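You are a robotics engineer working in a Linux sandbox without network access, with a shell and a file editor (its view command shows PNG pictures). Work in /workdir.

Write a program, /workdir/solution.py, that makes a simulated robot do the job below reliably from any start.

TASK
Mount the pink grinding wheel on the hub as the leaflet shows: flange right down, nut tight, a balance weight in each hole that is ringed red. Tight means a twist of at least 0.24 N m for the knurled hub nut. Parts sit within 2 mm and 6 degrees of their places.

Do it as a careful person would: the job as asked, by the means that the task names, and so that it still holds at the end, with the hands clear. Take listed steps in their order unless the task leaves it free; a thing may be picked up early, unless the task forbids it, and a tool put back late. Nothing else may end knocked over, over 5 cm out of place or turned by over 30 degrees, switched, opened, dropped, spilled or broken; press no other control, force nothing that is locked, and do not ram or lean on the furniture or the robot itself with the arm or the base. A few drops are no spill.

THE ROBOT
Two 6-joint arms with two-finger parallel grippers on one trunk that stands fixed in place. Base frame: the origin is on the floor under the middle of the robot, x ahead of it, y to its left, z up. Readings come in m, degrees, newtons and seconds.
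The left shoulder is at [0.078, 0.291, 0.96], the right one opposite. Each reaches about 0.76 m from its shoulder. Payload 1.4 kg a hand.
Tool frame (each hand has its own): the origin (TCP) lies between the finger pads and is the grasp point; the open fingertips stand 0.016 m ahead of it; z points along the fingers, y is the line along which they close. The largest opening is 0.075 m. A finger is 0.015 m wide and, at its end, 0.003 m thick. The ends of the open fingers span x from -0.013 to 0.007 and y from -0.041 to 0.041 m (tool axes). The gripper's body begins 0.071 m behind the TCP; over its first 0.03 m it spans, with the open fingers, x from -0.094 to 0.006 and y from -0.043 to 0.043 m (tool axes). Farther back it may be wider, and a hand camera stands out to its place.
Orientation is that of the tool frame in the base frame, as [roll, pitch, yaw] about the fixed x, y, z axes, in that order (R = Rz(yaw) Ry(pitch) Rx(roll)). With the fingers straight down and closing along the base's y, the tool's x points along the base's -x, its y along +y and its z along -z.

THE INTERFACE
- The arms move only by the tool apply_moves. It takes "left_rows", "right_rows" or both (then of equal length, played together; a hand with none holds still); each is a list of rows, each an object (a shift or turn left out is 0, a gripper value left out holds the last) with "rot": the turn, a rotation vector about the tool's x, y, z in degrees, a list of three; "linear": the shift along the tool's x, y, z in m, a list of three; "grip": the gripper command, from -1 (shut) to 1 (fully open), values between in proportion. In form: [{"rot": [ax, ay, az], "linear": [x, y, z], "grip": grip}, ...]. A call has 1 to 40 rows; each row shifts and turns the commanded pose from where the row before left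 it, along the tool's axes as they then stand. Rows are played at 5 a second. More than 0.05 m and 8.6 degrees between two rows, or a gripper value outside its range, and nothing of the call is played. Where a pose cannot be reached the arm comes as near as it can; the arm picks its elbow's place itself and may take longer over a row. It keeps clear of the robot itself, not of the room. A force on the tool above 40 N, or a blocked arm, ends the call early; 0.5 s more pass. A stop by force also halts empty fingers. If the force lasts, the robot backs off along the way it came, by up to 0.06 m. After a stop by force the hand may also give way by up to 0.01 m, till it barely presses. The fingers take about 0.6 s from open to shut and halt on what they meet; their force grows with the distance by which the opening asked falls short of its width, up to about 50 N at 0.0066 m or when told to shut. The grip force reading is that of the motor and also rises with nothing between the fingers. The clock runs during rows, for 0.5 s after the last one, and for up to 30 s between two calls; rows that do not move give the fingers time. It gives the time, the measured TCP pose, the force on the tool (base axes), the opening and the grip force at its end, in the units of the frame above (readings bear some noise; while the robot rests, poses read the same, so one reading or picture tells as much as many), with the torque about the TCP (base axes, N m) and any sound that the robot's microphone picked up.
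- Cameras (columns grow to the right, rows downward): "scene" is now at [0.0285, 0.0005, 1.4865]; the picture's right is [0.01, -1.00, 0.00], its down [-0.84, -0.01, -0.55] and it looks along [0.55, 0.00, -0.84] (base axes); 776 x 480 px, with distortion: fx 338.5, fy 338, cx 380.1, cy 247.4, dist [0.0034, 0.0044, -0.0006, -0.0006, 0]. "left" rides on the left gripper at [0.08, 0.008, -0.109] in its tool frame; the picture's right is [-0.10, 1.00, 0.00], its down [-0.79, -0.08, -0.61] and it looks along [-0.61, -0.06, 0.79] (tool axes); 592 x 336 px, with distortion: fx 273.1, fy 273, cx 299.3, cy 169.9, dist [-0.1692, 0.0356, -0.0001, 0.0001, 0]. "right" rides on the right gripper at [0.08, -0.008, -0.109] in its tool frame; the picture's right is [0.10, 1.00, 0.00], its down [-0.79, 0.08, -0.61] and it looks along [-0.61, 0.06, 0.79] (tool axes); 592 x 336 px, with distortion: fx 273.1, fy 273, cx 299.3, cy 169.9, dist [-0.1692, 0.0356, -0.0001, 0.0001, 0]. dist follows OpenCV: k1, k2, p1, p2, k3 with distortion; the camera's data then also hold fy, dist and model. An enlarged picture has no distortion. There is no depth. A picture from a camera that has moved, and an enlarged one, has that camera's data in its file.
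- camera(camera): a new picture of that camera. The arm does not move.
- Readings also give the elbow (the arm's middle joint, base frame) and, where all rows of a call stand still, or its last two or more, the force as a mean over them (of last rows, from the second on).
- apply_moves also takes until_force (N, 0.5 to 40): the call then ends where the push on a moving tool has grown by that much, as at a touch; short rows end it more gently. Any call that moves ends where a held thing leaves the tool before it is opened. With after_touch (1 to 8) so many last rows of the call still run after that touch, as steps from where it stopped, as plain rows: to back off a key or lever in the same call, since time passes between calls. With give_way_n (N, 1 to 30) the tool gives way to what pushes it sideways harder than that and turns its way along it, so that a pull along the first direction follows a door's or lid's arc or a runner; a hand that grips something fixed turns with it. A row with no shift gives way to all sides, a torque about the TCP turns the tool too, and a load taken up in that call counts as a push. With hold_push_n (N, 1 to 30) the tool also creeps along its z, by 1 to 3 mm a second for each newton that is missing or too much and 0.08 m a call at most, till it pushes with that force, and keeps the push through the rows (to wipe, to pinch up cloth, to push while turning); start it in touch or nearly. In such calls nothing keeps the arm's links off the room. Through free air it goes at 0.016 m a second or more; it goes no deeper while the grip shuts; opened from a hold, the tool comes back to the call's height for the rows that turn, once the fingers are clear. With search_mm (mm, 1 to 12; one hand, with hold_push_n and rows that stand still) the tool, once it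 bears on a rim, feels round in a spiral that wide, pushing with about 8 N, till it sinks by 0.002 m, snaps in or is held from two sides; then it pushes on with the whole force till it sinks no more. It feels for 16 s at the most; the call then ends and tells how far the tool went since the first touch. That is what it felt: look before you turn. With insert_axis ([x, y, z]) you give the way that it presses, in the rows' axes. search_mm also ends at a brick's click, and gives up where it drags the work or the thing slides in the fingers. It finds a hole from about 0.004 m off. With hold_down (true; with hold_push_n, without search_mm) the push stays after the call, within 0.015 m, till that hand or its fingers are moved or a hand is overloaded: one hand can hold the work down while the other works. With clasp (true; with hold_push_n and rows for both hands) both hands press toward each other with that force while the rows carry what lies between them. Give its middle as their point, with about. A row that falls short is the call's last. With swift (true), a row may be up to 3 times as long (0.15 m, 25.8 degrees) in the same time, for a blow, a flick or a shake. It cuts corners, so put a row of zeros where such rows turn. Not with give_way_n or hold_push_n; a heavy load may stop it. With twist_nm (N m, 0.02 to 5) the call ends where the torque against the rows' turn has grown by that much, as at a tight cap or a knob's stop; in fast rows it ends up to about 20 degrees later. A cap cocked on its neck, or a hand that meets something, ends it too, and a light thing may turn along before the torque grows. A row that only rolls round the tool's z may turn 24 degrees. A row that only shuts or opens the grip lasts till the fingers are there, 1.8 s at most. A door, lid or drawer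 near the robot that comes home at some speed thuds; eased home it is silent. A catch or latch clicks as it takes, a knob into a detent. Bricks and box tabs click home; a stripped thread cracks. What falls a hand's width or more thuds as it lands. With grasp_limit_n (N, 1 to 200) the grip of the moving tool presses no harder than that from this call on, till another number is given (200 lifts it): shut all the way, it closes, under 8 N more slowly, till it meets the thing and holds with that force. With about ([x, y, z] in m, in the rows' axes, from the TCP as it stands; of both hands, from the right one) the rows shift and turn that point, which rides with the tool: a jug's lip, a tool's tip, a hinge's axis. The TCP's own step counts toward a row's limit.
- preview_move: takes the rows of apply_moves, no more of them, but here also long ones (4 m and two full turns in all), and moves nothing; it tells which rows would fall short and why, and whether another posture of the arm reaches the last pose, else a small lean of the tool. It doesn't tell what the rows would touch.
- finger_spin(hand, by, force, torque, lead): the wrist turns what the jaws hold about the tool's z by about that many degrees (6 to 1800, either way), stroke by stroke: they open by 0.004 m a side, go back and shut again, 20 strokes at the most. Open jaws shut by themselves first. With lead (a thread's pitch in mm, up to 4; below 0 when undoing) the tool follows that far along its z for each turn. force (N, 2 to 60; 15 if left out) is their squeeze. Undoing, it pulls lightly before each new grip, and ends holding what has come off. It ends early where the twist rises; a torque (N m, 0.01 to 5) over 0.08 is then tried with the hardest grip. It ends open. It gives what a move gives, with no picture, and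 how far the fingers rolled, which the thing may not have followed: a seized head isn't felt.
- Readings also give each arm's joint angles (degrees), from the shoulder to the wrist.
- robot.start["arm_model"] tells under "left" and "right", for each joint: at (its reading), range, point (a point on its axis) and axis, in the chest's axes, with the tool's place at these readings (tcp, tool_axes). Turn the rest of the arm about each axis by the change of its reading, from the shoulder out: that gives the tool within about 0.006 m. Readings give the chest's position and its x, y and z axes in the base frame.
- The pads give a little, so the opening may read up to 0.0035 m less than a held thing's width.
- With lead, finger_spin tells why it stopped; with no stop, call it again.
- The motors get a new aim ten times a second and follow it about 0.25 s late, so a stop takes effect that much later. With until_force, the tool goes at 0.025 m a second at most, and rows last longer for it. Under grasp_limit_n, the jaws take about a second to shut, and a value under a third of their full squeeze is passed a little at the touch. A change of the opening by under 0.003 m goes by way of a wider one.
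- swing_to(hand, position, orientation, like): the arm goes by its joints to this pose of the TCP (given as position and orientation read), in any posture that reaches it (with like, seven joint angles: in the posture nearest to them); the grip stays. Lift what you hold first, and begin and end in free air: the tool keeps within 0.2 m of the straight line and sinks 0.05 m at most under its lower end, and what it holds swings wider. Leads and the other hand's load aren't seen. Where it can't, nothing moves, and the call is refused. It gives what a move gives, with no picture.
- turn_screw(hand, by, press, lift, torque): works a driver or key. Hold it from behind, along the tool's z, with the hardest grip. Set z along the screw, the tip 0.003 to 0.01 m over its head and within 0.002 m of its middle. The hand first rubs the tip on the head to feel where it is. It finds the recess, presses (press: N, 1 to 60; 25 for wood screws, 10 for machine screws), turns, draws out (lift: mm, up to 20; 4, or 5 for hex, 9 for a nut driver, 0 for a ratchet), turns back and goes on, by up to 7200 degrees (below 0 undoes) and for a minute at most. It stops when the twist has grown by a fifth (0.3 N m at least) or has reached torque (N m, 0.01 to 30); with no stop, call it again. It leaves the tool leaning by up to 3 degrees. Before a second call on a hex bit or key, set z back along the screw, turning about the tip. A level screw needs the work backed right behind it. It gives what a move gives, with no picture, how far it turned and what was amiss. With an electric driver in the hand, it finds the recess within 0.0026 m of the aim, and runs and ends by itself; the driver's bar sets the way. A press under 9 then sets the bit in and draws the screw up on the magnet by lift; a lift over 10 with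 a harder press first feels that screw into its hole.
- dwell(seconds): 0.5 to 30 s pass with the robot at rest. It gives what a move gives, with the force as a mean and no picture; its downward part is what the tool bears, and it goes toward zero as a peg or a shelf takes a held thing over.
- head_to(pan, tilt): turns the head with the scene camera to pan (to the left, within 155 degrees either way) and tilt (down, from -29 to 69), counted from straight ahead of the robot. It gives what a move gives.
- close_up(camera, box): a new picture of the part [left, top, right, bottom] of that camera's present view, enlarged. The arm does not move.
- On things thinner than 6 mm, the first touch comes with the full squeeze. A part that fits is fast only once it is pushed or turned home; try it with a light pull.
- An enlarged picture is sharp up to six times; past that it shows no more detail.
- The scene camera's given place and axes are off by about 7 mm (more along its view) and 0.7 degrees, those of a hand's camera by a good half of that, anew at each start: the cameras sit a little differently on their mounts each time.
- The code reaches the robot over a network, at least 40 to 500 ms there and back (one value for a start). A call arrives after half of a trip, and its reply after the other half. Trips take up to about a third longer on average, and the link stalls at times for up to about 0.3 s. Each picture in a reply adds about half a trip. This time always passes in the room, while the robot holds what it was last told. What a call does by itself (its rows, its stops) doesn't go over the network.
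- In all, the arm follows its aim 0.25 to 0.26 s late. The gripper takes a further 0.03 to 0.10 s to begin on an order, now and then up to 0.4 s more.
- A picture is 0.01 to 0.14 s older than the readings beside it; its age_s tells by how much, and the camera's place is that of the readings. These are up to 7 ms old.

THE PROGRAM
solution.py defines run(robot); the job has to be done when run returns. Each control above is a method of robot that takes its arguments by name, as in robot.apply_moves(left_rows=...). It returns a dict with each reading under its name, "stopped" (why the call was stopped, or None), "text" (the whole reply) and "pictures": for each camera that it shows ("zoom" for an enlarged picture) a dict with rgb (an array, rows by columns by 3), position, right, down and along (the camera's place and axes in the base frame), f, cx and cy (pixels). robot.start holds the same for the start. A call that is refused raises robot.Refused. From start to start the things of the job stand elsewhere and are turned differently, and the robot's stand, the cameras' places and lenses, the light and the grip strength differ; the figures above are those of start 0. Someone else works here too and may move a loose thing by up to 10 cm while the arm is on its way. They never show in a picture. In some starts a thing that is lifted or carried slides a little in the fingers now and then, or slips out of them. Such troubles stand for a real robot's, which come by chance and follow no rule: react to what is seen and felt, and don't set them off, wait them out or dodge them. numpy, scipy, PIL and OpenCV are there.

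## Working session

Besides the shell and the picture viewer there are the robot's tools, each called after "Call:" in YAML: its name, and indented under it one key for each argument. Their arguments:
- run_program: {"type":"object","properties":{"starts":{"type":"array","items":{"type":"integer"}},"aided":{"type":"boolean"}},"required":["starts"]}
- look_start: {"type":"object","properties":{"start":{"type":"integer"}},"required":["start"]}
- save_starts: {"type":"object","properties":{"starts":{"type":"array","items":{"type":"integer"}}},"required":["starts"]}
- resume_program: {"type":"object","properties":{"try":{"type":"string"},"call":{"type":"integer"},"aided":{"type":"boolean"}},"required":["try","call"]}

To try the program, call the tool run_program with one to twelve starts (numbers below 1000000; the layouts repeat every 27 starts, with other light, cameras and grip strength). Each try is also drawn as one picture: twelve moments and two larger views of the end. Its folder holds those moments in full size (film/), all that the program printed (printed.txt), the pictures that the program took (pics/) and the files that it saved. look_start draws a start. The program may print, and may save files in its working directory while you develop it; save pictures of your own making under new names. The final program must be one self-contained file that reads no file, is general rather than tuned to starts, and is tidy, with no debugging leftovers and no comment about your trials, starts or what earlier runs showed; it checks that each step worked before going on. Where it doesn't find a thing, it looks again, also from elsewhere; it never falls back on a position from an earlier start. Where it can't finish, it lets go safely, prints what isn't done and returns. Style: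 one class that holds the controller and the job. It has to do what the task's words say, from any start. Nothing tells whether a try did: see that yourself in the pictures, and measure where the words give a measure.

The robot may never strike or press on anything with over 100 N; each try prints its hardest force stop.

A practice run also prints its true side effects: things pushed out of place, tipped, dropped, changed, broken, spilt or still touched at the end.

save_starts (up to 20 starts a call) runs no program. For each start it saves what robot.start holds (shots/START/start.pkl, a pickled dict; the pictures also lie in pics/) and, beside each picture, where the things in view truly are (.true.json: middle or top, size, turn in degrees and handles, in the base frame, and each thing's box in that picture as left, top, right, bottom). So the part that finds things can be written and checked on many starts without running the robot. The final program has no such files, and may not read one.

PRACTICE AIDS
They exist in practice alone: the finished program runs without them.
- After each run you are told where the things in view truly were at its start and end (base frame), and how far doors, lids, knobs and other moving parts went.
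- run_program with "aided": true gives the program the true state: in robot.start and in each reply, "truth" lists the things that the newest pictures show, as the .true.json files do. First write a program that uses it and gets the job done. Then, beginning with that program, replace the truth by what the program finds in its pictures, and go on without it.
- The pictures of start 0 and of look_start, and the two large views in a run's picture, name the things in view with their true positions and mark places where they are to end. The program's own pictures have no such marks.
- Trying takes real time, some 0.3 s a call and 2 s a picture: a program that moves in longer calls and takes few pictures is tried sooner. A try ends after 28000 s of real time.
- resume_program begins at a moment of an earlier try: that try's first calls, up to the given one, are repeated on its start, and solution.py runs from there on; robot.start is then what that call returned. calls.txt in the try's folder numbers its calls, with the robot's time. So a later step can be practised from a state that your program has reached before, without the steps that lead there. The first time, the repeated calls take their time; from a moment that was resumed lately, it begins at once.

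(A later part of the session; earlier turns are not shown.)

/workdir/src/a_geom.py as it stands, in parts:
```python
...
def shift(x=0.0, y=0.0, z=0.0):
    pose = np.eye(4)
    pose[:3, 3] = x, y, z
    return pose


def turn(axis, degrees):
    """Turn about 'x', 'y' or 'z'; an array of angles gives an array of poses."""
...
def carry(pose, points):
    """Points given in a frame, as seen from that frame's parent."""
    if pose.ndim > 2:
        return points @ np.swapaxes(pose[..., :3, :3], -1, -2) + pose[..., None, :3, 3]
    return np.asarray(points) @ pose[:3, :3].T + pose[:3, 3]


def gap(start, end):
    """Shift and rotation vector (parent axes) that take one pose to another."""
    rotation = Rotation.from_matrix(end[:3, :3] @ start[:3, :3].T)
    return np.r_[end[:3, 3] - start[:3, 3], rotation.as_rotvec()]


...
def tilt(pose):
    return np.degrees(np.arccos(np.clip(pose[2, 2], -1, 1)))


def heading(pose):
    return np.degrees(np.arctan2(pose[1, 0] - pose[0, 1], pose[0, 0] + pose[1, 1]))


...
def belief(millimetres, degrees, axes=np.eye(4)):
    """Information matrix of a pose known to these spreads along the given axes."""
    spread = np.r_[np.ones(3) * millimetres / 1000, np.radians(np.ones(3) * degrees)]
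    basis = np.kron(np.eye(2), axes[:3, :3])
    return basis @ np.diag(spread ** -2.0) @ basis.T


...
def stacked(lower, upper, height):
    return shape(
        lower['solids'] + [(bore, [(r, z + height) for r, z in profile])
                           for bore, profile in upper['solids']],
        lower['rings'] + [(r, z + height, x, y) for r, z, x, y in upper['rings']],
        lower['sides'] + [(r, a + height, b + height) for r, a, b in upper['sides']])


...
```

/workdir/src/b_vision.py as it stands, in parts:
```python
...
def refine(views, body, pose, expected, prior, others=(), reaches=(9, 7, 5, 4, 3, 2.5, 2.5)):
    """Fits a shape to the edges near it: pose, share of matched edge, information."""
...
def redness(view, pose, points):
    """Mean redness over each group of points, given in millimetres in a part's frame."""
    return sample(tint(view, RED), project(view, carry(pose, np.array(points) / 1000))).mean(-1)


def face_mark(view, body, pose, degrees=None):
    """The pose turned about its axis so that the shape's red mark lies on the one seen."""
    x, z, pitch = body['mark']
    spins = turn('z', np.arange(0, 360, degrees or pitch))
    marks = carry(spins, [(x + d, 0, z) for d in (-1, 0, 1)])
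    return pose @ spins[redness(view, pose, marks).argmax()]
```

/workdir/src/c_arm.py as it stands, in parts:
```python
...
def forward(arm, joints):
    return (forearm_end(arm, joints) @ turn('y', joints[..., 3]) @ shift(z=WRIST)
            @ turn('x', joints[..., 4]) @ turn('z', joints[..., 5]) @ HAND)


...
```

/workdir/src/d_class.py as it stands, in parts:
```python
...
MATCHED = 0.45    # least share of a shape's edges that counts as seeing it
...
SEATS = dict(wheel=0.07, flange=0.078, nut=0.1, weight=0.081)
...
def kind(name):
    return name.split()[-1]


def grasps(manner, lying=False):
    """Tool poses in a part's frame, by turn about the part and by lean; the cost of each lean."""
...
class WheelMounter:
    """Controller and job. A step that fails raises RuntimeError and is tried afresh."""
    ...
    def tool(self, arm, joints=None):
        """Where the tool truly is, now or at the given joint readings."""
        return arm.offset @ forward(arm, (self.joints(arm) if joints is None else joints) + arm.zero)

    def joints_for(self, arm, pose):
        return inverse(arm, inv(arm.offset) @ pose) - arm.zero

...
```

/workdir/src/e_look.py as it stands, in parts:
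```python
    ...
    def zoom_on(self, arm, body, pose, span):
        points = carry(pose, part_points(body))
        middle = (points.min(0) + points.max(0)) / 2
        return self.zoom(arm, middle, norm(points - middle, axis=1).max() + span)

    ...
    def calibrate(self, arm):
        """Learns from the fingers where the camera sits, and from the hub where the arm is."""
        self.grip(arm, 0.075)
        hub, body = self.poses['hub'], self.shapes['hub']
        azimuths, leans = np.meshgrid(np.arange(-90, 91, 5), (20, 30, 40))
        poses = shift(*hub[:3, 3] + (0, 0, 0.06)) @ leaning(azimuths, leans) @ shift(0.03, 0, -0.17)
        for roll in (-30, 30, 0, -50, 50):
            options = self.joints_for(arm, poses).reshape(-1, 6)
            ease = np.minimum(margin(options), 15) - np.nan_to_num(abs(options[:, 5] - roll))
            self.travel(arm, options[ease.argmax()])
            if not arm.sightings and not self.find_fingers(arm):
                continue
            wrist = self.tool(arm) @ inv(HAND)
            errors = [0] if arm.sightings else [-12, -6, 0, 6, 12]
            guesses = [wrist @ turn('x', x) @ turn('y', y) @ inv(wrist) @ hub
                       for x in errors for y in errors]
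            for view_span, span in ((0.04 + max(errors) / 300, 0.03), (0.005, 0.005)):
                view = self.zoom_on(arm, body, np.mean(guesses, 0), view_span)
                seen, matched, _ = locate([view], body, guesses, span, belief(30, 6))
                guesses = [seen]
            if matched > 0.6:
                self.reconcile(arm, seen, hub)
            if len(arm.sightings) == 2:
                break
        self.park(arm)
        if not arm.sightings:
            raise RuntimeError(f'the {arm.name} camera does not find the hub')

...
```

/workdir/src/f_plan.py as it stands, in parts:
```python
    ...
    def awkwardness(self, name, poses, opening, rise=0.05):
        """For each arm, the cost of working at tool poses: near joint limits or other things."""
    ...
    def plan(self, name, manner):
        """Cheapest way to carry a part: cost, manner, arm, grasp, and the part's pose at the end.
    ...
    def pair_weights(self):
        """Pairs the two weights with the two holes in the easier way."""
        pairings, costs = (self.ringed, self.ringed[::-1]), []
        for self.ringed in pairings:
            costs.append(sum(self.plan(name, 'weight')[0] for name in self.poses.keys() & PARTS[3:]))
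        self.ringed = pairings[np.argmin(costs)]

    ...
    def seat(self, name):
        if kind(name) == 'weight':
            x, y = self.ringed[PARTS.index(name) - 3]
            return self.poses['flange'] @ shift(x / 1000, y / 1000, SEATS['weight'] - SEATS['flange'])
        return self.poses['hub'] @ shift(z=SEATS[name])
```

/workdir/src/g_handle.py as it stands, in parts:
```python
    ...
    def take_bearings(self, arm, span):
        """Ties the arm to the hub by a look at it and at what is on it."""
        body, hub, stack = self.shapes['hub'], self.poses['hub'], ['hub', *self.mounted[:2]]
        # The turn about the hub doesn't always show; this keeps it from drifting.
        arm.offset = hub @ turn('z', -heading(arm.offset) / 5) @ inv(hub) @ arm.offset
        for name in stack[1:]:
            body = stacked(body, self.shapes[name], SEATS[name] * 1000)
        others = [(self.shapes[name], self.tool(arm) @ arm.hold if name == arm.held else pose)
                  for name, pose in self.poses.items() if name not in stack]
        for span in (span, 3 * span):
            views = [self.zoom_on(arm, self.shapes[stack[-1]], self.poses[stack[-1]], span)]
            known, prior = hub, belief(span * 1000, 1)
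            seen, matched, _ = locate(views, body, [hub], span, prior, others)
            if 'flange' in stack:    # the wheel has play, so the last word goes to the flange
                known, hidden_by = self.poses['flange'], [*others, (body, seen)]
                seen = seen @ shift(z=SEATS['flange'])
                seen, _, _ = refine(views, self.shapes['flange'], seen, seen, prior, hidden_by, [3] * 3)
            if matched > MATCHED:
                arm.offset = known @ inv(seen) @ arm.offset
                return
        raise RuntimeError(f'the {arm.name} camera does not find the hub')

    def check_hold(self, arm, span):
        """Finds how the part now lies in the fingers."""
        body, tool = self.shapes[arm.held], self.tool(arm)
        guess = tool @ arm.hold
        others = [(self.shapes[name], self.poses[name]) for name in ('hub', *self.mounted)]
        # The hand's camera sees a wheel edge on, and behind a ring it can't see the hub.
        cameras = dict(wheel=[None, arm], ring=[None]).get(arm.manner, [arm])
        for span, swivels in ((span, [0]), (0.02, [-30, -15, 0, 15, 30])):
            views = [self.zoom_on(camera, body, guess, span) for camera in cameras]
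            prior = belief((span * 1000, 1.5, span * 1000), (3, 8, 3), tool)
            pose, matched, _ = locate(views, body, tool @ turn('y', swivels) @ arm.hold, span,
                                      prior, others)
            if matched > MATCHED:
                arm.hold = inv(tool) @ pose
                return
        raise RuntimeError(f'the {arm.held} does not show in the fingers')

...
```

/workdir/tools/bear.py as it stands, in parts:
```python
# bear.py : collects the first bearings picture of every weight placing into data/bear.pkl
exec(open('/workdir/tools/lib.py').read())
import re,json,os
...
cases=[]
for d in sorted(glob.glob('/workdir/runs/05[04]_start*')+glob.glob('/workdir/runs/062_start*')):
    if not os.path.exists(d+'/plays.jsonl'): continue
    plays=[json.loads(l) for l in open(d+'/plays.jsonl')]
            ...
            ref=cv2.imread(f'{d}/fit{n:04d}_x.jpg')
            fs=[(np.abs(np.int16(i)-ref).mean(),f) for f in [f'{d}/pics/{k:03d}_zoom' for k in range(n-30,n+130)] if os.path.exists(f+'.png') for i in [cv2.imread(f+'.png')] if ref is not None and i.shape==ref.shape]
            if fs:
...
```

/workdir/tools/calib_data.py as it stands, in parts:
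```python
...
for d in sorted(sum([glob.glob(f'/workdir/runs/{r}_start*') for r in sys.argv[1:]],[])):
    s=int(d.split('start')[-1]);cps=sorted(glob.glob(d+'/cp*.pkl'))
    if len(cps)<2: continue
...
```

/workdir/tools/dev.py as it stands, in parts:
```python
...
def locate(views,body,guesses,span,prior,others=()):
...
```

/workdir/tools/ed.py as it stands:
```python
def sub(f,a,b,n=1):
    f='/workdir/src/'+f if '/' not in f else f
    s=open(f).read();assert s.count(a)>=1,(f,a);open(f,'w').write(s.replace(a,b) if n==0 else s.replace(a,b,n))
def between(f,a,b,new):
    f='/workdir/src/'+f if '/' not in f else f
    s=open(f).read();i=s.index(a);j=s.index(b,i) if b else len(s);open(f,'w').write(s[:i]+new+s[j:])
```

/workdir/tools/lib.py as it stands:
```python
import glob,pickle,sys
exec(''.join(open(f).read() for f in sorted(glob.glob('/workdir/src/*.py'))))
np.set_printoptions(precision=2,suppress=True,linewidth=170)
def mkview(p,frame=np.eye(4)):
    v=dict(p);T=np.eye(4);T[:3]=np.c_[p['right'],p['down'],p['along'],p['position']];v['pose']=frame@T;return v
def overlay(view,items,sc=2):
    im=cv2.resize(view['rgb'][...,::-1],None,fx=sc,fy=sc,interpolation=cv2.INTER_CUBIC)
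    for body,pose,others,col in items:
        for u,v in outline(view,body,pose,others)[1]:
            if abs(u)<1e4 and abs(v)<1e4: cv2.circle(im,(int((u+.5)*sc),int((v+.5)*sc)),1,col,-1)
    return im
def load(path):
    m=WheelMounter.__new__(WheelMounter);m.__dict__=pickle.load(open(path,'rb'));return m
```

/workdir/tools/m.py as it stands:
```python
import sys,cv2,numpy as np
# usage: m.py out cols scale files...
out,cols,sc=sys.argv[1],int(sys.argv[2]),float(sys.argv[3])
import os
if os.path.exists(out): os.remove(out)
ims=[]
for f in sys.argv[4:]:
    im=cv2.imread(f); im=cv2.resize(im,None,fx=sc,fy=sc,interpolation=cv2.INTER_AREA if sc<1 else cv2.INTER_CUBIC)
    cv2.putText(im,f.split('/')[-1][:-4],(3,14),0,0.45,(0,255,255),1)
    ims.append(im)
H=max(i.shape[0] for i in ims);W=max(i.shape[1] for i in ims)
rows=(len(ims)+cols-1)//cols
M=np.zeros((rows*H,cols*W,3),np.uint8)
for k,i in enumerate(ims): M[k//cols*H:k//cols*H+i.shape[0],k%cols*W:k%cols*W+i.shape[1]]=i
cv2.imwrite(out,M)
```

View /tmp/a.png

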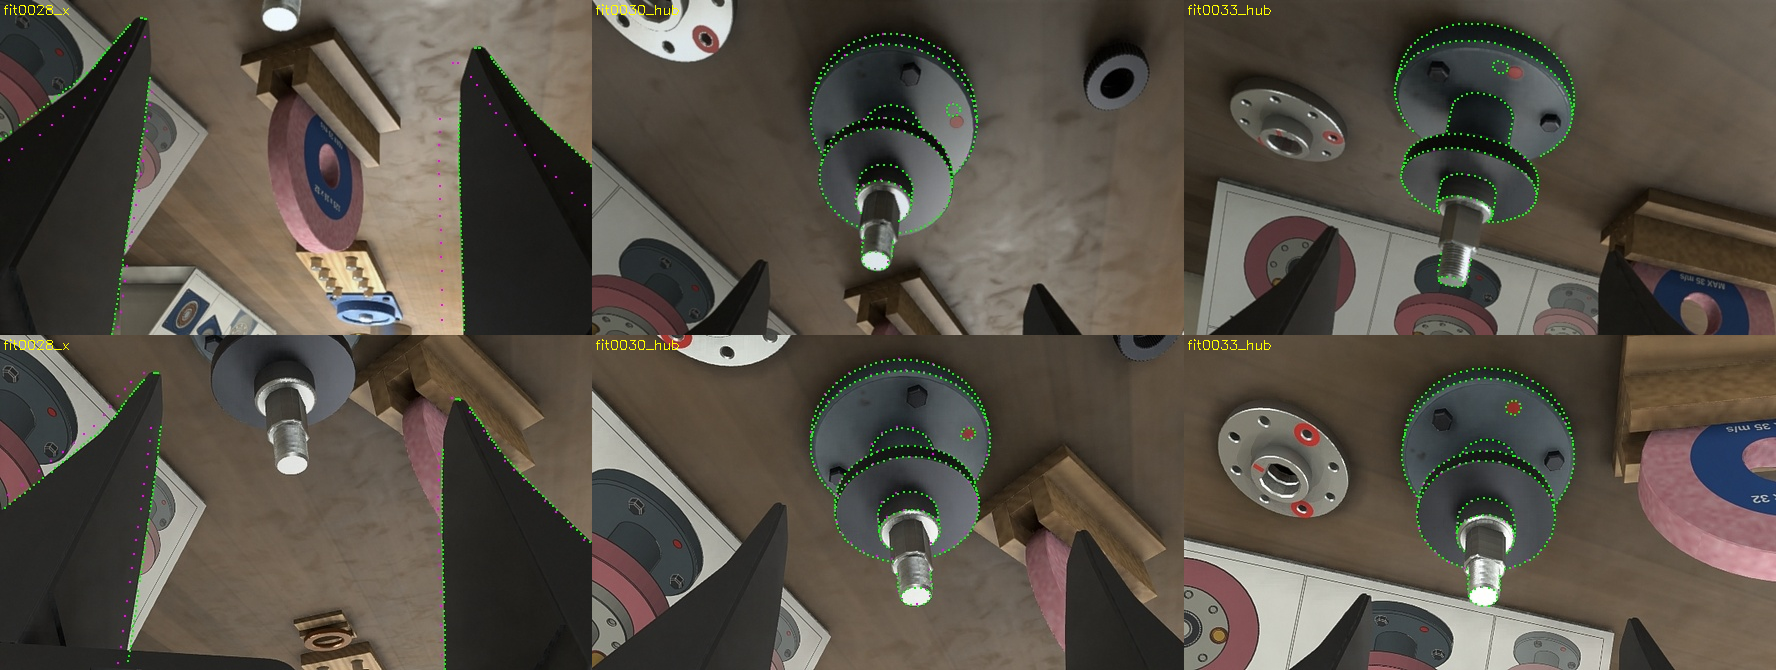

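```bash
cd /workdir
python3 - <<'EOF'
exec(open('tools/ed.py').read())
sub('e_look.py','''                guesses = [seen]
            if matched > 0.6:''','''                guesses = [face_mark(view, body, seen)]
            if matched > 0.6 and abs(heading(inv(hub) @ seen)) < 25:''')
between('g_handle.py','''        body, hub, stack = self.shapes['hub']''','''    def check_hold''','''        body, hub, stack = self.shapes['hub'], self.poses['hub'], ['hub', *self.mounted[:2]]
        if 'flange' in stack:    # its holes show the turn
            hub = self.poses['flange'] @ shift(z=-SEATS['flange'])
        # The turn about the hub doesn't always show; this keeps it from drifting.
        arm.offset = hub @ turn('z', -heading(arm.offset) / 5) @ inv(hub) @ arm.offset
        for name in stack[1:]:
            body = stacked(body, self.shapes[name], SEATS[name] * 1000)
        others = [(self.shapes[name], self.tool(arm) @ arm.hold if name == arm.held else pose)
                  for name, pose in self.poses.items() if name not in stack]
        for span in (span, 3 * span):
            views = [self.zoom_on(arm, self.shapes[stack[-1]], self.poses[stack[-1]], span)]
            spins, prior = [0, -8, 8] if 'flange' in stack and span > 0.01 else [0], belief(span * 1000, 1)
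            seen, matched, _ = locate(views, body, hub @ turn('z', spins), span, prior, others)
            top = seen @ shift(z=SEATS['flange'])
            if 'flange' in stack:    # the wheel has play, so the last word goes to the flange
                top, _, _ = refine(views, self.shapes['flange'], top, top, prior,
                                   [*others, (body, seen)], [3] * 3)
            if matched > MATCHED:
                arm.offset = hub @ shift(z=SEATS['flange']) @ inv(top) @ arm.offset
                return
        raise RuntimeError(f'the {arm.name} camera does not find the hub')

''')
EOF
python3 /tmp/b2.py > /tmp/o2.txt; paste <(awk '{print $1,$2,$(NF-9),$(NF-6)}' /tmp/o.txt) <(cut -d' ' -f3- /tmp/o2.txt) | awk '/<<<</ || /start87/ || !/best \+0/'; grep -o 'yaw [-0-9.]*' /tmp/o2.txt | sort -k2 -n | sed -n '1,8p;$p' | tr '\n' ' '
```

```text
50_start58 628 yaw best	.4 right lean 45  yaw 0.2 | best +2 0.615 second 0.593 t 0.5 
62_start78 653 yaw best	10.2 right lean 50  yaw -0.3 | best -2 0.576 second 0.555 t 0.6 
62_start83 689 yaw best	9.7 right lean 50  yaw 0.6 | best +2 0.552 second 0.536 t 0.5 
62_start87 449 yaw best	.2 left lean 25  yaw 0.2 | best +0 0.641 second 0.583 t 0.5 
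62_start87 508 -0.3 -10	9.1 right lean 45  yaw 9.4 | best +0 0.614 second 0.555 t 0.6 
62_start87 698 1.7 -6	9.1 right lean 45  yaw 8.7 | best +0 0.586 second 0.557 t 0.6 
62_start87 862 1.0 -8	9.0 right lean 45  yaw 9.2 | best +0 0.627 second 0.563 t 0.6 
62_start87 998 1.4 -6	9.0 right lean 45  yaw 8.9 | best +0 0.592 second 0.555 t 0.6 
62_start87 1148 0.4 -6	20.0 right lean 50  yaw 6.5 | best +0 0.761 second 0.629 t 0.5 
62_start88 799 yaw best	10.3 right lean 45  yaw 0.1 | best +2 0.614 second 0.578 t 0.6 
yaw -0.4 yaw -0.3 yaw -0.3 yaw -0.3 yaw -0.2 yaw -0.2 yaw -0.1 yaw -0.1 yaw 9.4 
```

```bash
cd /workdir && cat > /tmp/c1.py <<'EOF'
exec(open('/workdir/tools/lib.py').read())
import re,json,os
log=lambda *a:None
for d in sorted(glob.glob('/workdir/runs/054_start*')+glob.glob('/workdir/runs/062_start*'))+['/workdir/runs/050_start58']:
    plays=[json.loads(l) for l in open(d+'/plays.jsonl')]
    cps=sorted(glob.glob(d+'/cp*.pkl'));m=load(cps[0]);old=load(cps[1])
    pics=[]
    for f in sorted(glob.glob(d+'/fit00[123]*.jpg')):
        n=int(f.split('fit')[1][:4])
        if n<=int(cps[0].split('/cp')[1][:4]) or not f.endswith(('hub.jpg','x.jpg')): continue
        ref=cv2.imread(f)
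        fs=[(np.abs(np.int16(i)-ref).mean(),f) for f in [f'{d}/pics/{k:03d}_zoom' for k in range(n-10,n+15)] if os.path.exists(f+'.png') for i in [cv2.imread(f+'.png')] if i.shape==ref.shape]
        f=min(fs)[1];pic=json.load(open(f+'.json'));pic['rgb']=cv2.imread(f+'.png')[...,::-1].copy();pics.append((n,pic))
    m.robot=SimpleNamespace(close_up=lambda **k:dict(pictures=dict(zoom=pics.pop(0)[1])))
    def travel(arm,goal):
        if pics: arm.command=np.array([q for q in plays if q['n']<=pics[0][0] and q['arm']==arm.name][-1]['after']);arm.reading=forward(arm,arm.command)
    m.travel=travel;m.grip=lambda *a:None;m.park=lambda a:None
    out=[]
    for a,b in zip(m.arms,old.arms):
        try: m.calibrate(a);out.append(f'{a.zero-b.zero} {(a.stand-b.stand)[:3,3]*1000} res {max(norm(gap(m.tool(a,q)@x,p)[3:])*57.3 for q,x,p in a.sightings):.1f}' if np.abs(a.zero-b.zero).max()>.5 else 'same')
        except Exception as e: out.append(repr(e))
    print(d[-11:],out)
EOF
python3 /tmp/c1.py | sed 's/  */ /g'
```

```text
054_start66 ['same', 'same']
054_start67 ['same', 'same']
054_start68 ['same', 'same']
054_start69 ['same', 'same']
054_start70 ['same', 'same']
054_start71 ['same', 'same']
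054_start72 ['same', 'same']
054_start73 ['same', 'same']
054_start74 ['same', 'same']
054_start75 ['same', 'same']
054_start76 ['same', 'same']
054_start82 ['same', "IndexError('pop from empty list')"]
062_start77 ['same', 'same']
062_start78 ['same', 'same']
062_start79 ['same', 'same']
062_start80 ['same', 'same']
062_start81 ['same', 'same']
062_start83 ['same', 'same']
062_start84 ['same', 'same']
062_start85 ['[ 0.66 0.01 -0. 0.1 -2.48 -6.58] [ -7.95 -15.57 0.18] res 9.0', 'same']
062_start86 ['same', 'same']
062_start87 ['same', '[ 0.95 0.01 -0.32 -0.62 -3.5 -9.04] [ 10.85 -25.98 -1.71] res 0.9']
062_start88 ['same', 'same']
062_start89 ['same', 'same']
050_start58 ['[ 1.03 -1.07 -0.17 1.18 -1.94 -4.83] [ -6.69 -17.68 -6.96] res 7.3', '[ 0.45 -2.85 -2.66 5.34 0.15 0.4 ] [ 9.22 3.44 -33.07] res 0.6']
```

```bash
cd /workdir && python3 tools/m.py /tmp/a.png 3 1 runs/062_start85/fit00{19,20,23}_hub.jpg $(ls runs/054_start82/fit00[23]*hub.jpg | tail -4 | sed -n '1p;2p;4p')
```

```text
(no output)
```

View /tmp/a.png

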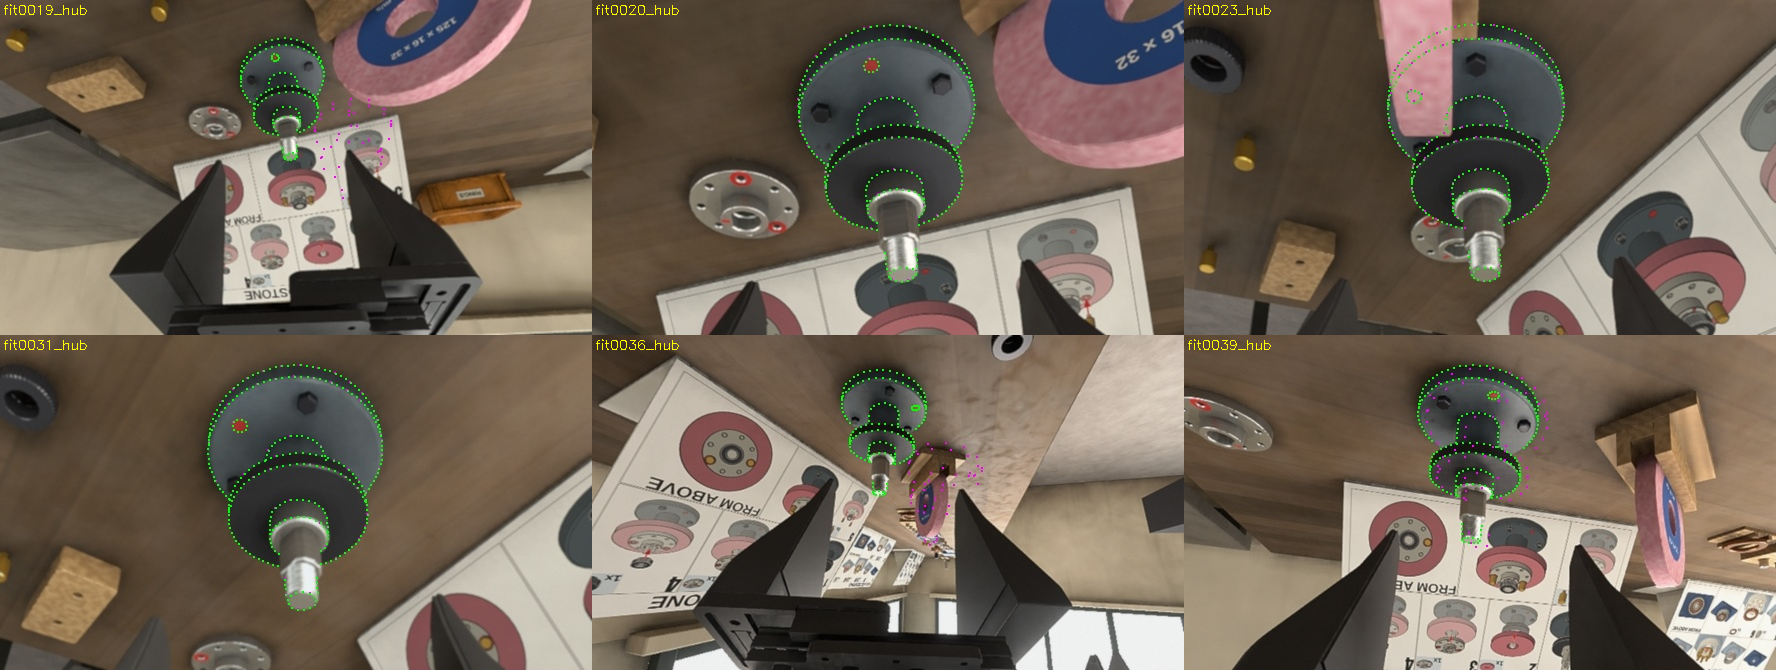

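```bash
cd /workdir && python3 - <<'EOF'
exec(open('tools/ed.py').read())
sub('e_look.py','''            if matched > 0.6 and abs(heading(inv(hub) @ seen)) < 25:''','''            dot, *beside = redness(view, seen, carry(turn('z', [0, -14, 14]), [(40, 0, 12.4)]))
            if matched > 0.6 and dot > max(beside) + 0.2:    # the wheel may hide the dot''')
EOF
sed -i "s/fit00\[123\]/fit00[1234]/; s/^log=lambda \*a:None/log=lambda *a:None\n_r=redness;C=[]\ndef redness(*a):\n    r=_r(*a)\n    if len(r)==3: C.append(r[0]-max(r[1:]))\n    return r/; s/print(d\[-11:\],out)/print(d[-11:],np.array(C),[o for o in out if o!='same']);C.clear()/" /tmp/c1.py; python3 /tmp/c1.py | sed 's/  */ /g'
```

```text
054_start66 [0.97 1.01 0.77 0.89] []
054_start67 [0.75 0.92 0.55 0.61] []
054_start68 [1.04 0.99 0.81 0.93] []
054_start69 [0.8 0.97 0.68 0.7 ] []
054_start70 [0.82 1. 0.64 0.74] []
054_start71 [0.91 1.03 0.58 0.81] []
054_start72 [0.94 1.06 0.78 0.85] []
054_start73 [0.46 0.71 0.22 0.53] []
054_start74 [0.95 0.98 0.7 0.9 ] []
054_start75 [0.64 0.86 0.4 0.63] []
054_start76 [0.73 1.02 0.52 0.59] []
054_start82 [0.83 1.01 0.57 0.77] []
062_start77 [0.97 1.07 0.61 0.79] []
062_start78 [0.59 0.79 0.36 0.53] []
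062_start79 [0.82 0.98 0.32 0.75] []
062_start80 [0.56 0.86 0.44 0.53] []
062_start81 [0.98 1.05 0.81 0.94] []
062_start83 [0.79 1.02 0.59 0.68] []
062_start84 [0.66 1.01 0.33 0.74] []
062_start85 [0.94 0.05 0. 0. 0. ] ["IndexError('pop from empty list')"]
062_start86 [0.92 1.04 0.71 0.81] []
062_start87 [0.6 0.83 0.33 0.56] ['[ 0.95 0.01 -0.32 -0.62 -3.5 -9.04] [ 10.85 -25.98 -1.71] res 0.9']
062_start88 [0.77 0.99 0.55 0.59] []
062_start89 [0.97 1.09 0.78 0.82] []
050_start58 [ 0.95 0.04 0. 0. -0. ] ['[ 0.47 -1.17 -0.17 1.37 0.02 0.07] [ 0.32 -6.15 -7.07] res 0.1', "IndexError('pop from empty list')"]
```

```bash
cd /workdir && sed -i 's/dot > max(beside) + 0.2:/dot > max(beside) + 0.15:/' src/e_look.py && cp runs/062_start85/cp0519_second.pkl data/cp/s85_519.pkl && cp runs/062_start87/cp0487_second.pkl data/cp/s87_487.pkl && mkdir -p data/cps && for d in runs/0{50,54,62}_start*; do for f in $d/cp*.pkl; do cp $f data/cps/$(basename $d)_$(basename $f); done; done; du -sh data/cps; cat > /tmp/p1.py <<'EOF'
exec(open('/workdir/tools/lib.py').read())
for f in ['data/cp/s85_519.pkl','data/cp/s87_487.pkl']+glob.glob('data/cps/050_start58*first.pkl')+glob.glob('data/cps/054_start68*second.pkl'):
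    m=load(f);name='second weight' if 'first' not in f else 'first weight'
    if 'first' in f: m.pair_weights()
    print(f,m.poses[name][:3,3],m.seat(name)[:3,3])
    opt,lc=grasps('weight');T=m.awkwardness(name,m.poses[name]@opt,.034);G=m.awkwardness(name,m.seat(name)@opt,.02)
    for k,arm in enumerate(m.arms):
        for j in range(8,22):
            i=G[k,:,j].argmin();t=T[k,:,j].argmin()
            if T[k,t,j]+G[k,i,j]+lc[j]<60: print(' ',arm.name,-50+5*j,'take %.1f give %.1f lean %.1f'%(T[k,t,j],G[k,i,j],lc[j]),m.joints_for(arm,m.poses[name]@opt[t,j]).round(),m.joints_for(arm,m.seat(name)@opt[i,j]).round())
EOF
python3 /tmp/p1.py | sed 's/  */ /g'
```

```text
596M	data/cps
data/cp/s85_519.pkl [ 0.41 -0.08 0.74] [0.53 0.03 0.82]
data/cp/s87_487.pkl [ 0.52 -0.19 0.74] [0.52 0.03 0.82]
 left 50 take 14.6 give 14.1 lean 4.1 [-44. 82. 31. 20. 12. 14.] [-41. 55. 61. 45. -47. -59.]
 right 25 take 0.1 give 56.8 lean 0.3 [11. 46. 91. 18. -2. -1.] [33. 61. 43. 51. -6. -9.]
 right 30 take 0.1 give 9.0 lean 0.6 [11. 44. 99. 8. -2. -1.] [33. 54. 58. 39. -6. -9.]
 right 35 take 0.1 give 8.7 lean 1.0 [ 12. 41. 105. -1. -2. -1.] [ 31. 51. 66. 31. -16. -23.]
 right 40 take 0.1 give 7.8 lean 1.6 [ 9. 40. 111. -9. -13. -15.] [ 29. 48. 72. 25. -24. -29.]
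 right 45 take 0.2 give 6.6 lean 2.3 [ 6. 40. 114. -16. -21. -21.] [ 28. 46. 80. 15. -26. -28.]
 right 50 take 0.2 give 6.2 lean 4.1 [ 6. 41. 119. -26. -23. -20.] [ 27. 44. 87. 6. -29. -27.]
 right 55 take 37.3 give 5.8 lean 16.2 [ -3. 65. 63. 58. -58. -100.] [ 26. 42. 93. -4. -32. -26.]
data/cps/050_start58_cp0603_first.pkl [ 0.39 -0.04 0.73] [0.53 0.03 0.81]
 left -10 take 0.4 give 24.2 lean 1.6 [-54. 65. 55. 62. -9. 62.] [-37. 59. 47. 68. -9. 110.]
 left -5 take 0.3 give 36.3 lean 1.0 [-52. 64. 56. 61. -4. 57.] [-36. 60. 45. 70. -4. 119.]
 left 20 take 0.1 give 14.9 lean 0.1 [-46. 46. 89. 22. -0. -4.] [-31. 56. 51. 52. -5. -18.]
 left 25 take 0.1 give 23.9 lean 0.3 [-46. 43. 97. 13. -1. -4.] [-31. 50. 64. 41. -6. -18.]
 left 30 take 0.1 give 17.8 lean 0.6 [-46. 40. 104. 4. -1. -4.] [-35. 58. 49. 58. -26. -65.]
 left 35 take 0.1 give 14.0 lean 1.0 [-46. 39. 110. -6. -1. -4.] [-37. 55. 55. 53. -31. -66.]
 left 40 take 0.1 give 13.9 lean 1.6 [-46. 37. 116. -15. -1. -4.] [-38. 53. 60. 48. -36. -66.]
 left 45 take 0.1 give 14.0 lean 2.3 [-46. 37. 121. -25. -1. -4.] [-40. 52. 65. 43. -41. -66.]
 left 50 take 0.1 give 14.1 lean 4.1 [-46. 38. 126. -36. -1. -4.] [-41. 51. 69. 38. -46. -66.]
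 right 25 take 0.1 give 10.0 lean 0.3 [ 42. 34. 114. -4. 1. -1.] [ 37. 55. 52. 39. -4. -12.]
 right 30 take 0.1 give 9.1 lean 0.6 [ 42. 33. 119. -13. 0. -1.] [38. 49. 65. 26. 2. 2.]
 right 35 take 0.1 give 8.7 lean 1.0 [ 42. 32. 125. -22. 0. -1.] [ 36. 45. 73. 17. -7. -12.]
 right 40 take 0.1 give 7.1 lean 1.6 [ 42. 32. 130. -32. -0. -1.] [ 31. 58. 49. 45. -34. -59.]
 right 45 take 0.1 give 6.0 lean 2.3 [ 42. 33. 135. -43. -1. -0.] [ 29. 56. 55. 39. -39. -59.]
 right 50 take 0.1 give 5.7 lean 4.1 [ 42. 35. 138. -54. -1. -0.] [ 27. 62. 44. 50. -46. -70.]
data/cps/054_start68_cp0616_second.pkl [ 0.38 -0.23 0.73] [ 0.53 -0.02 0.81]
 left 35 take 0.2 give 44.6 lean 1.0 [-59. 69. 50. 25. 2. 4.] [-36. 48. 71. 26. -6. -9.]
 left 40 take 0.1 give 46.1 lean 1.6 [-59. 64. 62. 13. 2. 4.] [-42. 61. 47. 52. -34. -56.]
 left 45 take 0.1 give 38.3 lean 2.3 [-59. 61. 71. 1. 2. 4.] [-43. 58. 54. 45. -39. -56.]
 left 50 take 0.1 give 21.9 lean 4.1 [-59. 59. 79. -9. 2. 4.] [-45. 64. 44. 55. -46. -66.]
 right -10 take 0.1 give 17.3 lean 1.6 [12. 44. 97. 46. -1. -1.] [ 24. 60. 46. 67. -11. 115.]
 right 20 take 0.1 give 10.9 lean 0.1 [ 12. 21. 134. 2. -0. 5.] [ 30. 57. 50. 52. -7. -13.]
 right 25 take 0.1 give 9.6 lean 0.3 [ 12. 19. 140. -6. 0. 5.] [ 29. 51. 61. 42. -11. -21.]
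 right 30 take 0.1 give 8.9 lean 0.6 [ 12. 17. 145. -15. 1. 5.] [30. 45. 74. 29. -6. -6.]
 right 35 take 0.1 give 8.7 lean 1.0 [ 13. 17. 150. -25. 1. 5.] [ 28. 43. 80. 23. -16. -20.]
 right 40 take 0.2 give 7.4 lean 1.6 [ 16. 18. 154. -34. 8. 13.] [ 26. 41. 84. 17. -23. -27.]
 right 45 take 0.3 give 6.4 lean 2.3 [ 22. 20. 155. -36. 23. 29.] [ 21. 58. 53. 54. -45. -71.]
 right 50 take 0.6 give 6.1 lean 4.1 [ -3. 22. 155. -39. -37. -34.] [ 24. 37. 97. -0. -29. -25.]
 right 55 take 35.8 give 5.7 lean 16.2 [ -10. 38. 118. 35. -56. -106.] [ 23. 37. 102. -10. -32. -23.]
```

```bash
cd /workdir && cat > /tmp/p2.py <<'EOF'
exec(open('/workdir/tools/lib.py').read())
m=load('data/cp/s85_519.pkl');name='second weight'
opt,lc=grasps('weight');T=m.awkwardness(name,m.poses[name]@opt,.034);G=m.awkwardness(name,m.seat(name)@opt,.02)
for k,arm in enumerate(m.arms):
    for j in range(0,22,2):
        i=G[k,:,j].argmin();t=T[k,:,j].argmin()
        print(' ',arm.name,-50+5*j,'take %.1f give %.1f lean %.1f'%(T[k,t,j],G[k,i,j],lc[j]),m.joints_for(arm,m.poses[name]@opt[t,j]).round(),m.joints_for(arm,m.seat(name)@opt[i,j]).round())
for n,p in m.poses.items(): print(n,p[:3,3]*1000)
print((np.array(m.clutter)[::4]*1000).round()[:22].tolist())
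EOF
python3 /tmp/p2.py | sed 's/  */ /g'
```

```text
 left -50 take 6383240.0 give 9.0 lean 10.6 [ -64. 75. 47. 70. -51. -160.] [-48. 62. 62. 49. -49. 94.]
 left -40 take 1446257064291.5 give 11.4 lean 7.6 [-59. nan nan nan -34. -39.] [-46. 53. 73. 40. -38. 106.]
 left -30 take 1446257064291.5 give 10.0 lean 5.1 [-60. nan nan nan -39. -31.] [-44. 59. 56. 58. -29. 97.]
 left -20 take 1446257064291.5 give 14.1 lean 3.1 [-62. nan nan nan -42. -22.] [-41. 60. 50. 64. -19. 100.]
 left -10 take 1446257064291.5 give 22.4 lean 1.6 [-63. nan nan nan -43. -13.] [-38. 58. 50. 66. -9. 110.]
 left 0 take 1446257064291.5 give 604.4 lean 0.6 [-63. nan nan nan -44. -3.] [-34. 62. 42. 75. 0. 128.]
 left 10 take 1446257064291.5 give 1446257064291.5 lean 0.1 [-64. nan nan nan -43. 7.] [-31. nan nan nan 6. 147.]
 left 20 take 1446257064291.5 give 15.0 lean 0.1 [-64. nan nan nan -40. 15.] [-31. 55. 53. 50. -5. -18.]
 left 30 take 1446257064291.5 give 16.8 lean 0.6 [-63. nan nan nan -37. 23.] [-35. 57. 51. 56. -27. -65.]
 left 40 take 1446257064291.5 give 13.9 lean 1.6 [-63. nan nan nan -32. 30.] [-39. 52. 62. 46. -36. -66.]
 left 50 take 1446257064291.5 give 14.1 lean 4.1 [-62. nan nan nan -27. 36.] [-41. 50. 71. 36. -46. -65.]
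 right -50 take 28.1 give 5.0 lean 10.6 [ 25. 27. 134. -21. -27. -38.] [ 21. 63. 56. 43. -48. 101.]
 right -40 take 33.6 give 5.7 lean 7.6 [ 21. 28. 141. -36. -36. -37.] [ 23. 62. 52. 49. -38. 102.]
 right -30 take 3142.2 give 8.7 lean 5.1 [ 28. 50. 159. -104. -22. -50.] [ 25. 62. 46. 55. -28. 103.]
 right -20 take 6629.0 give 12.0 lean 3.1 [ 20. 55. 156. -109. -39. -44.] [ 28. 58. 51. 53. -17. 114.]
 right -10 take 1419.3 give 59.7 lean 1.6 [ 11. 58. 147. -105. -59. -15.] [ 32. 59. 45. 60. -7. 124.]
 right 0 take 1875260.1 give 1446257064291.5 lean 0.6 [ 6. 79. 127. -127. -65. 85.] [ 41. 69. 23. 77. 2. -137.]
 right 10 take 35884.4 give 1446257064291.5 lean 0.1 [ 8. 80. 134. -117. -58. 144.] [ 39. nan nan nan -5. -140.]
 right 20 take 873.5 give 1446257064291.5 lean 0.1 [ 9. 69. 143. -103. -50. 134.] [ 37. nan nan nan -10. -143.]
 right 30 take 1229.3 give 9.2 lean 0.6 [ 10. 55. 146. -74. -46. 135.] [38. 46. 69. 24. 2. 2.]
 right 40 take 809.3 give 7.0 lean 1.6 [ 8. 47. 127. -9. -55. 133.] [ 30. 55. 53. 43. -35. -60.]
 right 50 take 493.2 give 4.9 lean 4.1 [ 15. 35. 142. -32. -32. 131.] [ 27. 59. 50. 47. -47. -70.]
hub [508.15 49.14 737.08]
wheel [507.71 49.43 807.08]
flange [507.66 49.47 815.08]
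nut [507.52 49.56 837.08]
first weight [507.6 79.98 817.95]
second weight [409.34 -80.8 744. ]
[[929.0, 289.0, 30.0, 777.0], [658.0, 222.0, 30.0, 777.0], [653.0, 194.0, 30.0, 777.0], [653.0, 167.0, 30.0, 777.0], [655.0, 140.0, 30.0, 777.0], [657.0, 113.0, 30.0, 777.0], [659.0, 86.0, 30.0, 777.0], [660.0, 59.0, 30.0, 777.0], [662.0, 32.0, 30.0, 777.0], [664.0, 5.0, 30.0, 777.0], [666.0, -23.0, 30.0, 777.0], [667.0, -50.0, 30.0, 777.0], [669.0, -78.0, 30.0, 777.0], [671.0, -105.0, 30.0, 777.0], [673.0, -133.0, 30.0, 777.0], [675.0, -160.0, 30.0, 777.0], [678.0, -188.0, 30.0, 777.0], [728.0, -222.0, 30.0, 777.0], [472.0, -144.0, 4.0, 759.0], [451.0, -116.0, 4.0, 759.0], [427.0, -138.0, 4.0, 759.0], [425.0, -180.0, 4.0, 759.0]]
```

```bash
cd /workdir && python3 - <<'EOF'
import glob,pickle
exec(open('/workdir/tools/lib.py').read())
for f in glob.glob('data/cps/*.pkl'):
    d=pickle.load(open(f,'rb'))
    d['scene']['rgb']=np.broadcast_to(np.uint8(0),(1,1,3)).copy()
    for a in d['arms']: a.lens['rgb']=d['scene']['rgb']
    pickle.dump(d,open(f,'wb'))
EOF
du -sh data/cps; cat > /tmp/p3.py <<'EOF'
exec(open('/workdir/tools/lib.py').read())
A=WheelMounter.awkwardness
def B(self,name,poses,opening,rise=.05):
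    c=A(self,name,poses,opening,rise)
    for arm,x in zip(self.arms,c): x+=np.nan_to_num(np.exp((48-self.joints_for(arm,poses)[...,2])/8))
    return c
seen=set()
for f in sorted(glob.glob('data/cps/0%s*.pkl'%sys.argv[1])):
    tag=f.split('/')[-1];nm=tag.split('_')[-1][:-4];key=tag.split('_cp')[0],nm
    if key in seen and nm!='wheel': continue
    seen.add(key);m=load(f);name=nm+' weight'*(nm in('first','second'))
    if nm=='wheel':
        fl=sorted(glob.glob(f.split('_cp')[0]+'_cp*flange.pkl'))
        if not fl or m.arms[0].sightings: continue
        m.arms=load(fl[0]).arms
    if name not in m.poses: continue
    for a in m.arms: a.offset=a.stand
    if nm=='first': m.pair_weights()
    o=[]
    for fn in (A,B):
        WheelMounter.awkwardness=fn;c,_,arm,g,e=m.plan(name,kind(name))
        o.append((c,arm.name[0],round(180-tilt(g)),m.joints_for(arm,m.poses[name]@g).round().astype(int),m.joints_for(arm,e@g).round().astype(int)))
    WheelMounter.awkwardness=A
    if o[0][1]!=o[1][1] or max(abs(o[0][3][2]-o[1][3][2]),abs(o[0][4][2]-o[1][4][2]))>8: print(tag[1:11],nm[:2],*['%.1f %s%d %s %s |'%x for x in o],flush=True)
EOF
(python3 /tmp/p3.py 54 > /tmp/o1.txt &  python3 /tmp/p3.py 62 > /tmp/o2.txt; wait); cat /tmp/o1.txt /tmp/o2.txt | sed 's/  */ /g; s/\[ /[/g'
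```

```text
5.4M	data/cps
54_start66 nu 1.4 l20 [-51 42 101 20 -2 -5] [-29 49 62 50 -2 -5] | 1.4 l25 [-51 39 107 11 -2 -5] [-29 44 73 40 1 2] |
54_start67 fl 2.0 l30 [-32 67 52 35 -7 -15] [-15 28 103 30 23 41] | 2.4 l35 [-34 63 61 26 -13 -22] [-14 25 111 19 23 33] |
54_start68 se 9.1 r45 [22 20 155 -36 23 29] [21 58 53 54 -45 -71] | 9.1 r40 [16 18 154 -34 8 13] [26 41 84 17 -23 -27] |
54_start70 fl 1.9 r30 [10 63 57 52 -29 -68] [39 55 57 41 8 16] | 2.4 r35 [9 58 68 40 -32 -60] [41 51 66 33 14 23] |
54_start70 nu 4.3 l20 [-42 46 92 26 -7 -26] [-30 51 59 53 -7 -21] | 4.4 l25 [-43 44 99 18 -10 -26] [-30 45 71 42 -5 -13] |
54_start72 fl 1.3 r30 [17 64 56 32 -3 -9] [39 56 55 42 8 11] | 1.7 r35 [16 60 68 20 -4 -9] [40 51 66 31 10 11] |
54_start72 fi 2.5 l20 [-46 61 60 39 10 24] [-24 48 66 54 18 53] | 2.6 l25 [-46 56 72 27 9 16] [-23 45 71 48 22 54] |
54_start74 fl 11.1 r15 [23 63 55 47 2 20] [37 36 108 23 -11 -29] | 11.4 r20 [23 58 67 37 3 20] [36 33 113 16 -13 -30] |
54_start74 nu 2.8 l20 [-41 40 105 18 -5 -11] [-30 50 60 52 -7 -16] | 2.9 l25 [-41 37 112 10 -5 -11] [-30 45 71 42 -8 -16] |
54_start75 nu 5.6 l20 [-44 48 89 22 -5 -10] [-23 44 70 51 15 54] | 5.6 l25 [-45 45 96 13 -6 -10] [-24 36 84 33 8 23] |
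54_start75 se 3.3 l25 [-43 64 51 57 -25 -76] [-18 41 78 47 22 66] | 3.4 l25 [-39 50 79 22 -1 2] [-18 41 78 47 22 66] |
54_start76 fl 1.4 l25 [-30 69 47 39 0 -8] [-17 35 91 30 8 8] | 1.9 l30 [-30 63 61 26 0 -8] [-16 31 98 21 9 8] |
54_start82 wh 1.7 r90 [52 76 45 -15 -7 -4] [61 82 62 -48 55 -88] | 2.9 r90 [52 76 48 -19 -7 -4] [60 78 72 -56 46 -89] |
54_start82 fi 13.5 r50 [37 36 129 -35 10 7] [38 66 46 19 -12 -11] | 14.6 l45 [-45 45 105 -11 -14 -20] [-27 57 57 51 -41 -68] |
54_start82 se 31.7 r75 [31 65 61 67 -9 29] [54 50 89 40 14 -92] | 32.8 r80 [32 59 70 59 -6 30] [52 49 89 41 9 -94] |
62_start80 wh 1.8 r90 [51 54 63 20 -21 -24] [54 69 97 -70 57 92] | 1.8 r90 [49 49 78 3 -24 -22] [54 69 97 -70 57 92] |
62_start80 fl 12.7 r35 [27 70 48 27 0 -4] [52 56 73 22 21 29] | 13.5 r40 [26 65 60 15 -6 -11] [52 53 84 9 19 21] |
62_start80 fi 2.5 l30 [-41 51 85 14 -1 -2] [-14 54 55 57 28 66] | 2.8 l35 [-41 48 92 4 -1 -2] [-12 49 68 45 31 58] |
62_start81 fl 12.5 r30 [22 65 53 34 -16 -29] [57 59 66 33 22 46] | 12.9 r30 [25 62 61 25 -1 0] [33 45 92 36 -29 -77] |
62_start83 wh 1.8 r90 [46 56 63 16 -22 -22] [55 69 95 -68 61 94] | 1.9 r90 [44 51 81 -7 -27 -19] [55 69 95 -68 61 94] |
62_start83 fl 65.8 r55 [28 82 36 8 4 1] [29 71 54 26 49 51] | 71.0 r55 [28 82 36 8 4 1] [15 56 90 -19 -12 -10] |
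62_start84 fl 0.9 l20 [-38 59 64 35 0 2] [-23 27 102 29 -5 -13] | 1.0 l25 [-38 54 74 24 0 2] [-23 23 108 21 -6 -13] |
62_start84 se 2.5 l30 [-47 66 54 27 -2 -1] [-11 28 101 39 28 71] | 2.9 l35 [-47 61 66 15 -2 -1] [-9 25 107 30 32 63] |
62_start85 fl 1.5 r25 [24 60 59 40 -21 -63] [42 52 57 36 10 20] | 1.9 r30 [23 53 74 24 -22 -47] [44 50 63 32 19 34] |
62_start85 fi 2.1 l25 [-56 66 53 34 2 1] [-23 45 72 48 22 55] | 2.5 l30 [-56 60 65 22 2 0] [-21 43 77 43 27 55] |
62_start86 fl 1.8 r30 [16 60 63 46 -28 -65] [40 56 55 41 9 15] | 2.2 r35 [15 55 74 34 -30 -56] [41 52 64 33 15 22] |
62_start87 nu 2.9 l20 [-40 42 100 28 -15 -44] [-29 52 57 54 0 3] | 3.0 l25 [-42 39 107 19 -16 -37] [-29 46 69 43 0 3] |
62_start89 wh 2.4 r90 [41 57 62 18 -22 -17] [58 67 99 -64 71 -77] | 2.6 r90 [40 55 72 4 -25 -16] [58 67 100 -66 71 -78] |
62_start89 fl 15.3 r40 [19 71 49 30 -23 -28] [1 68 52 49 -37 -65] | 17.2 r45 [18 67 59 19 -26 -27] [0 67 55 45 -42 -66] |
```

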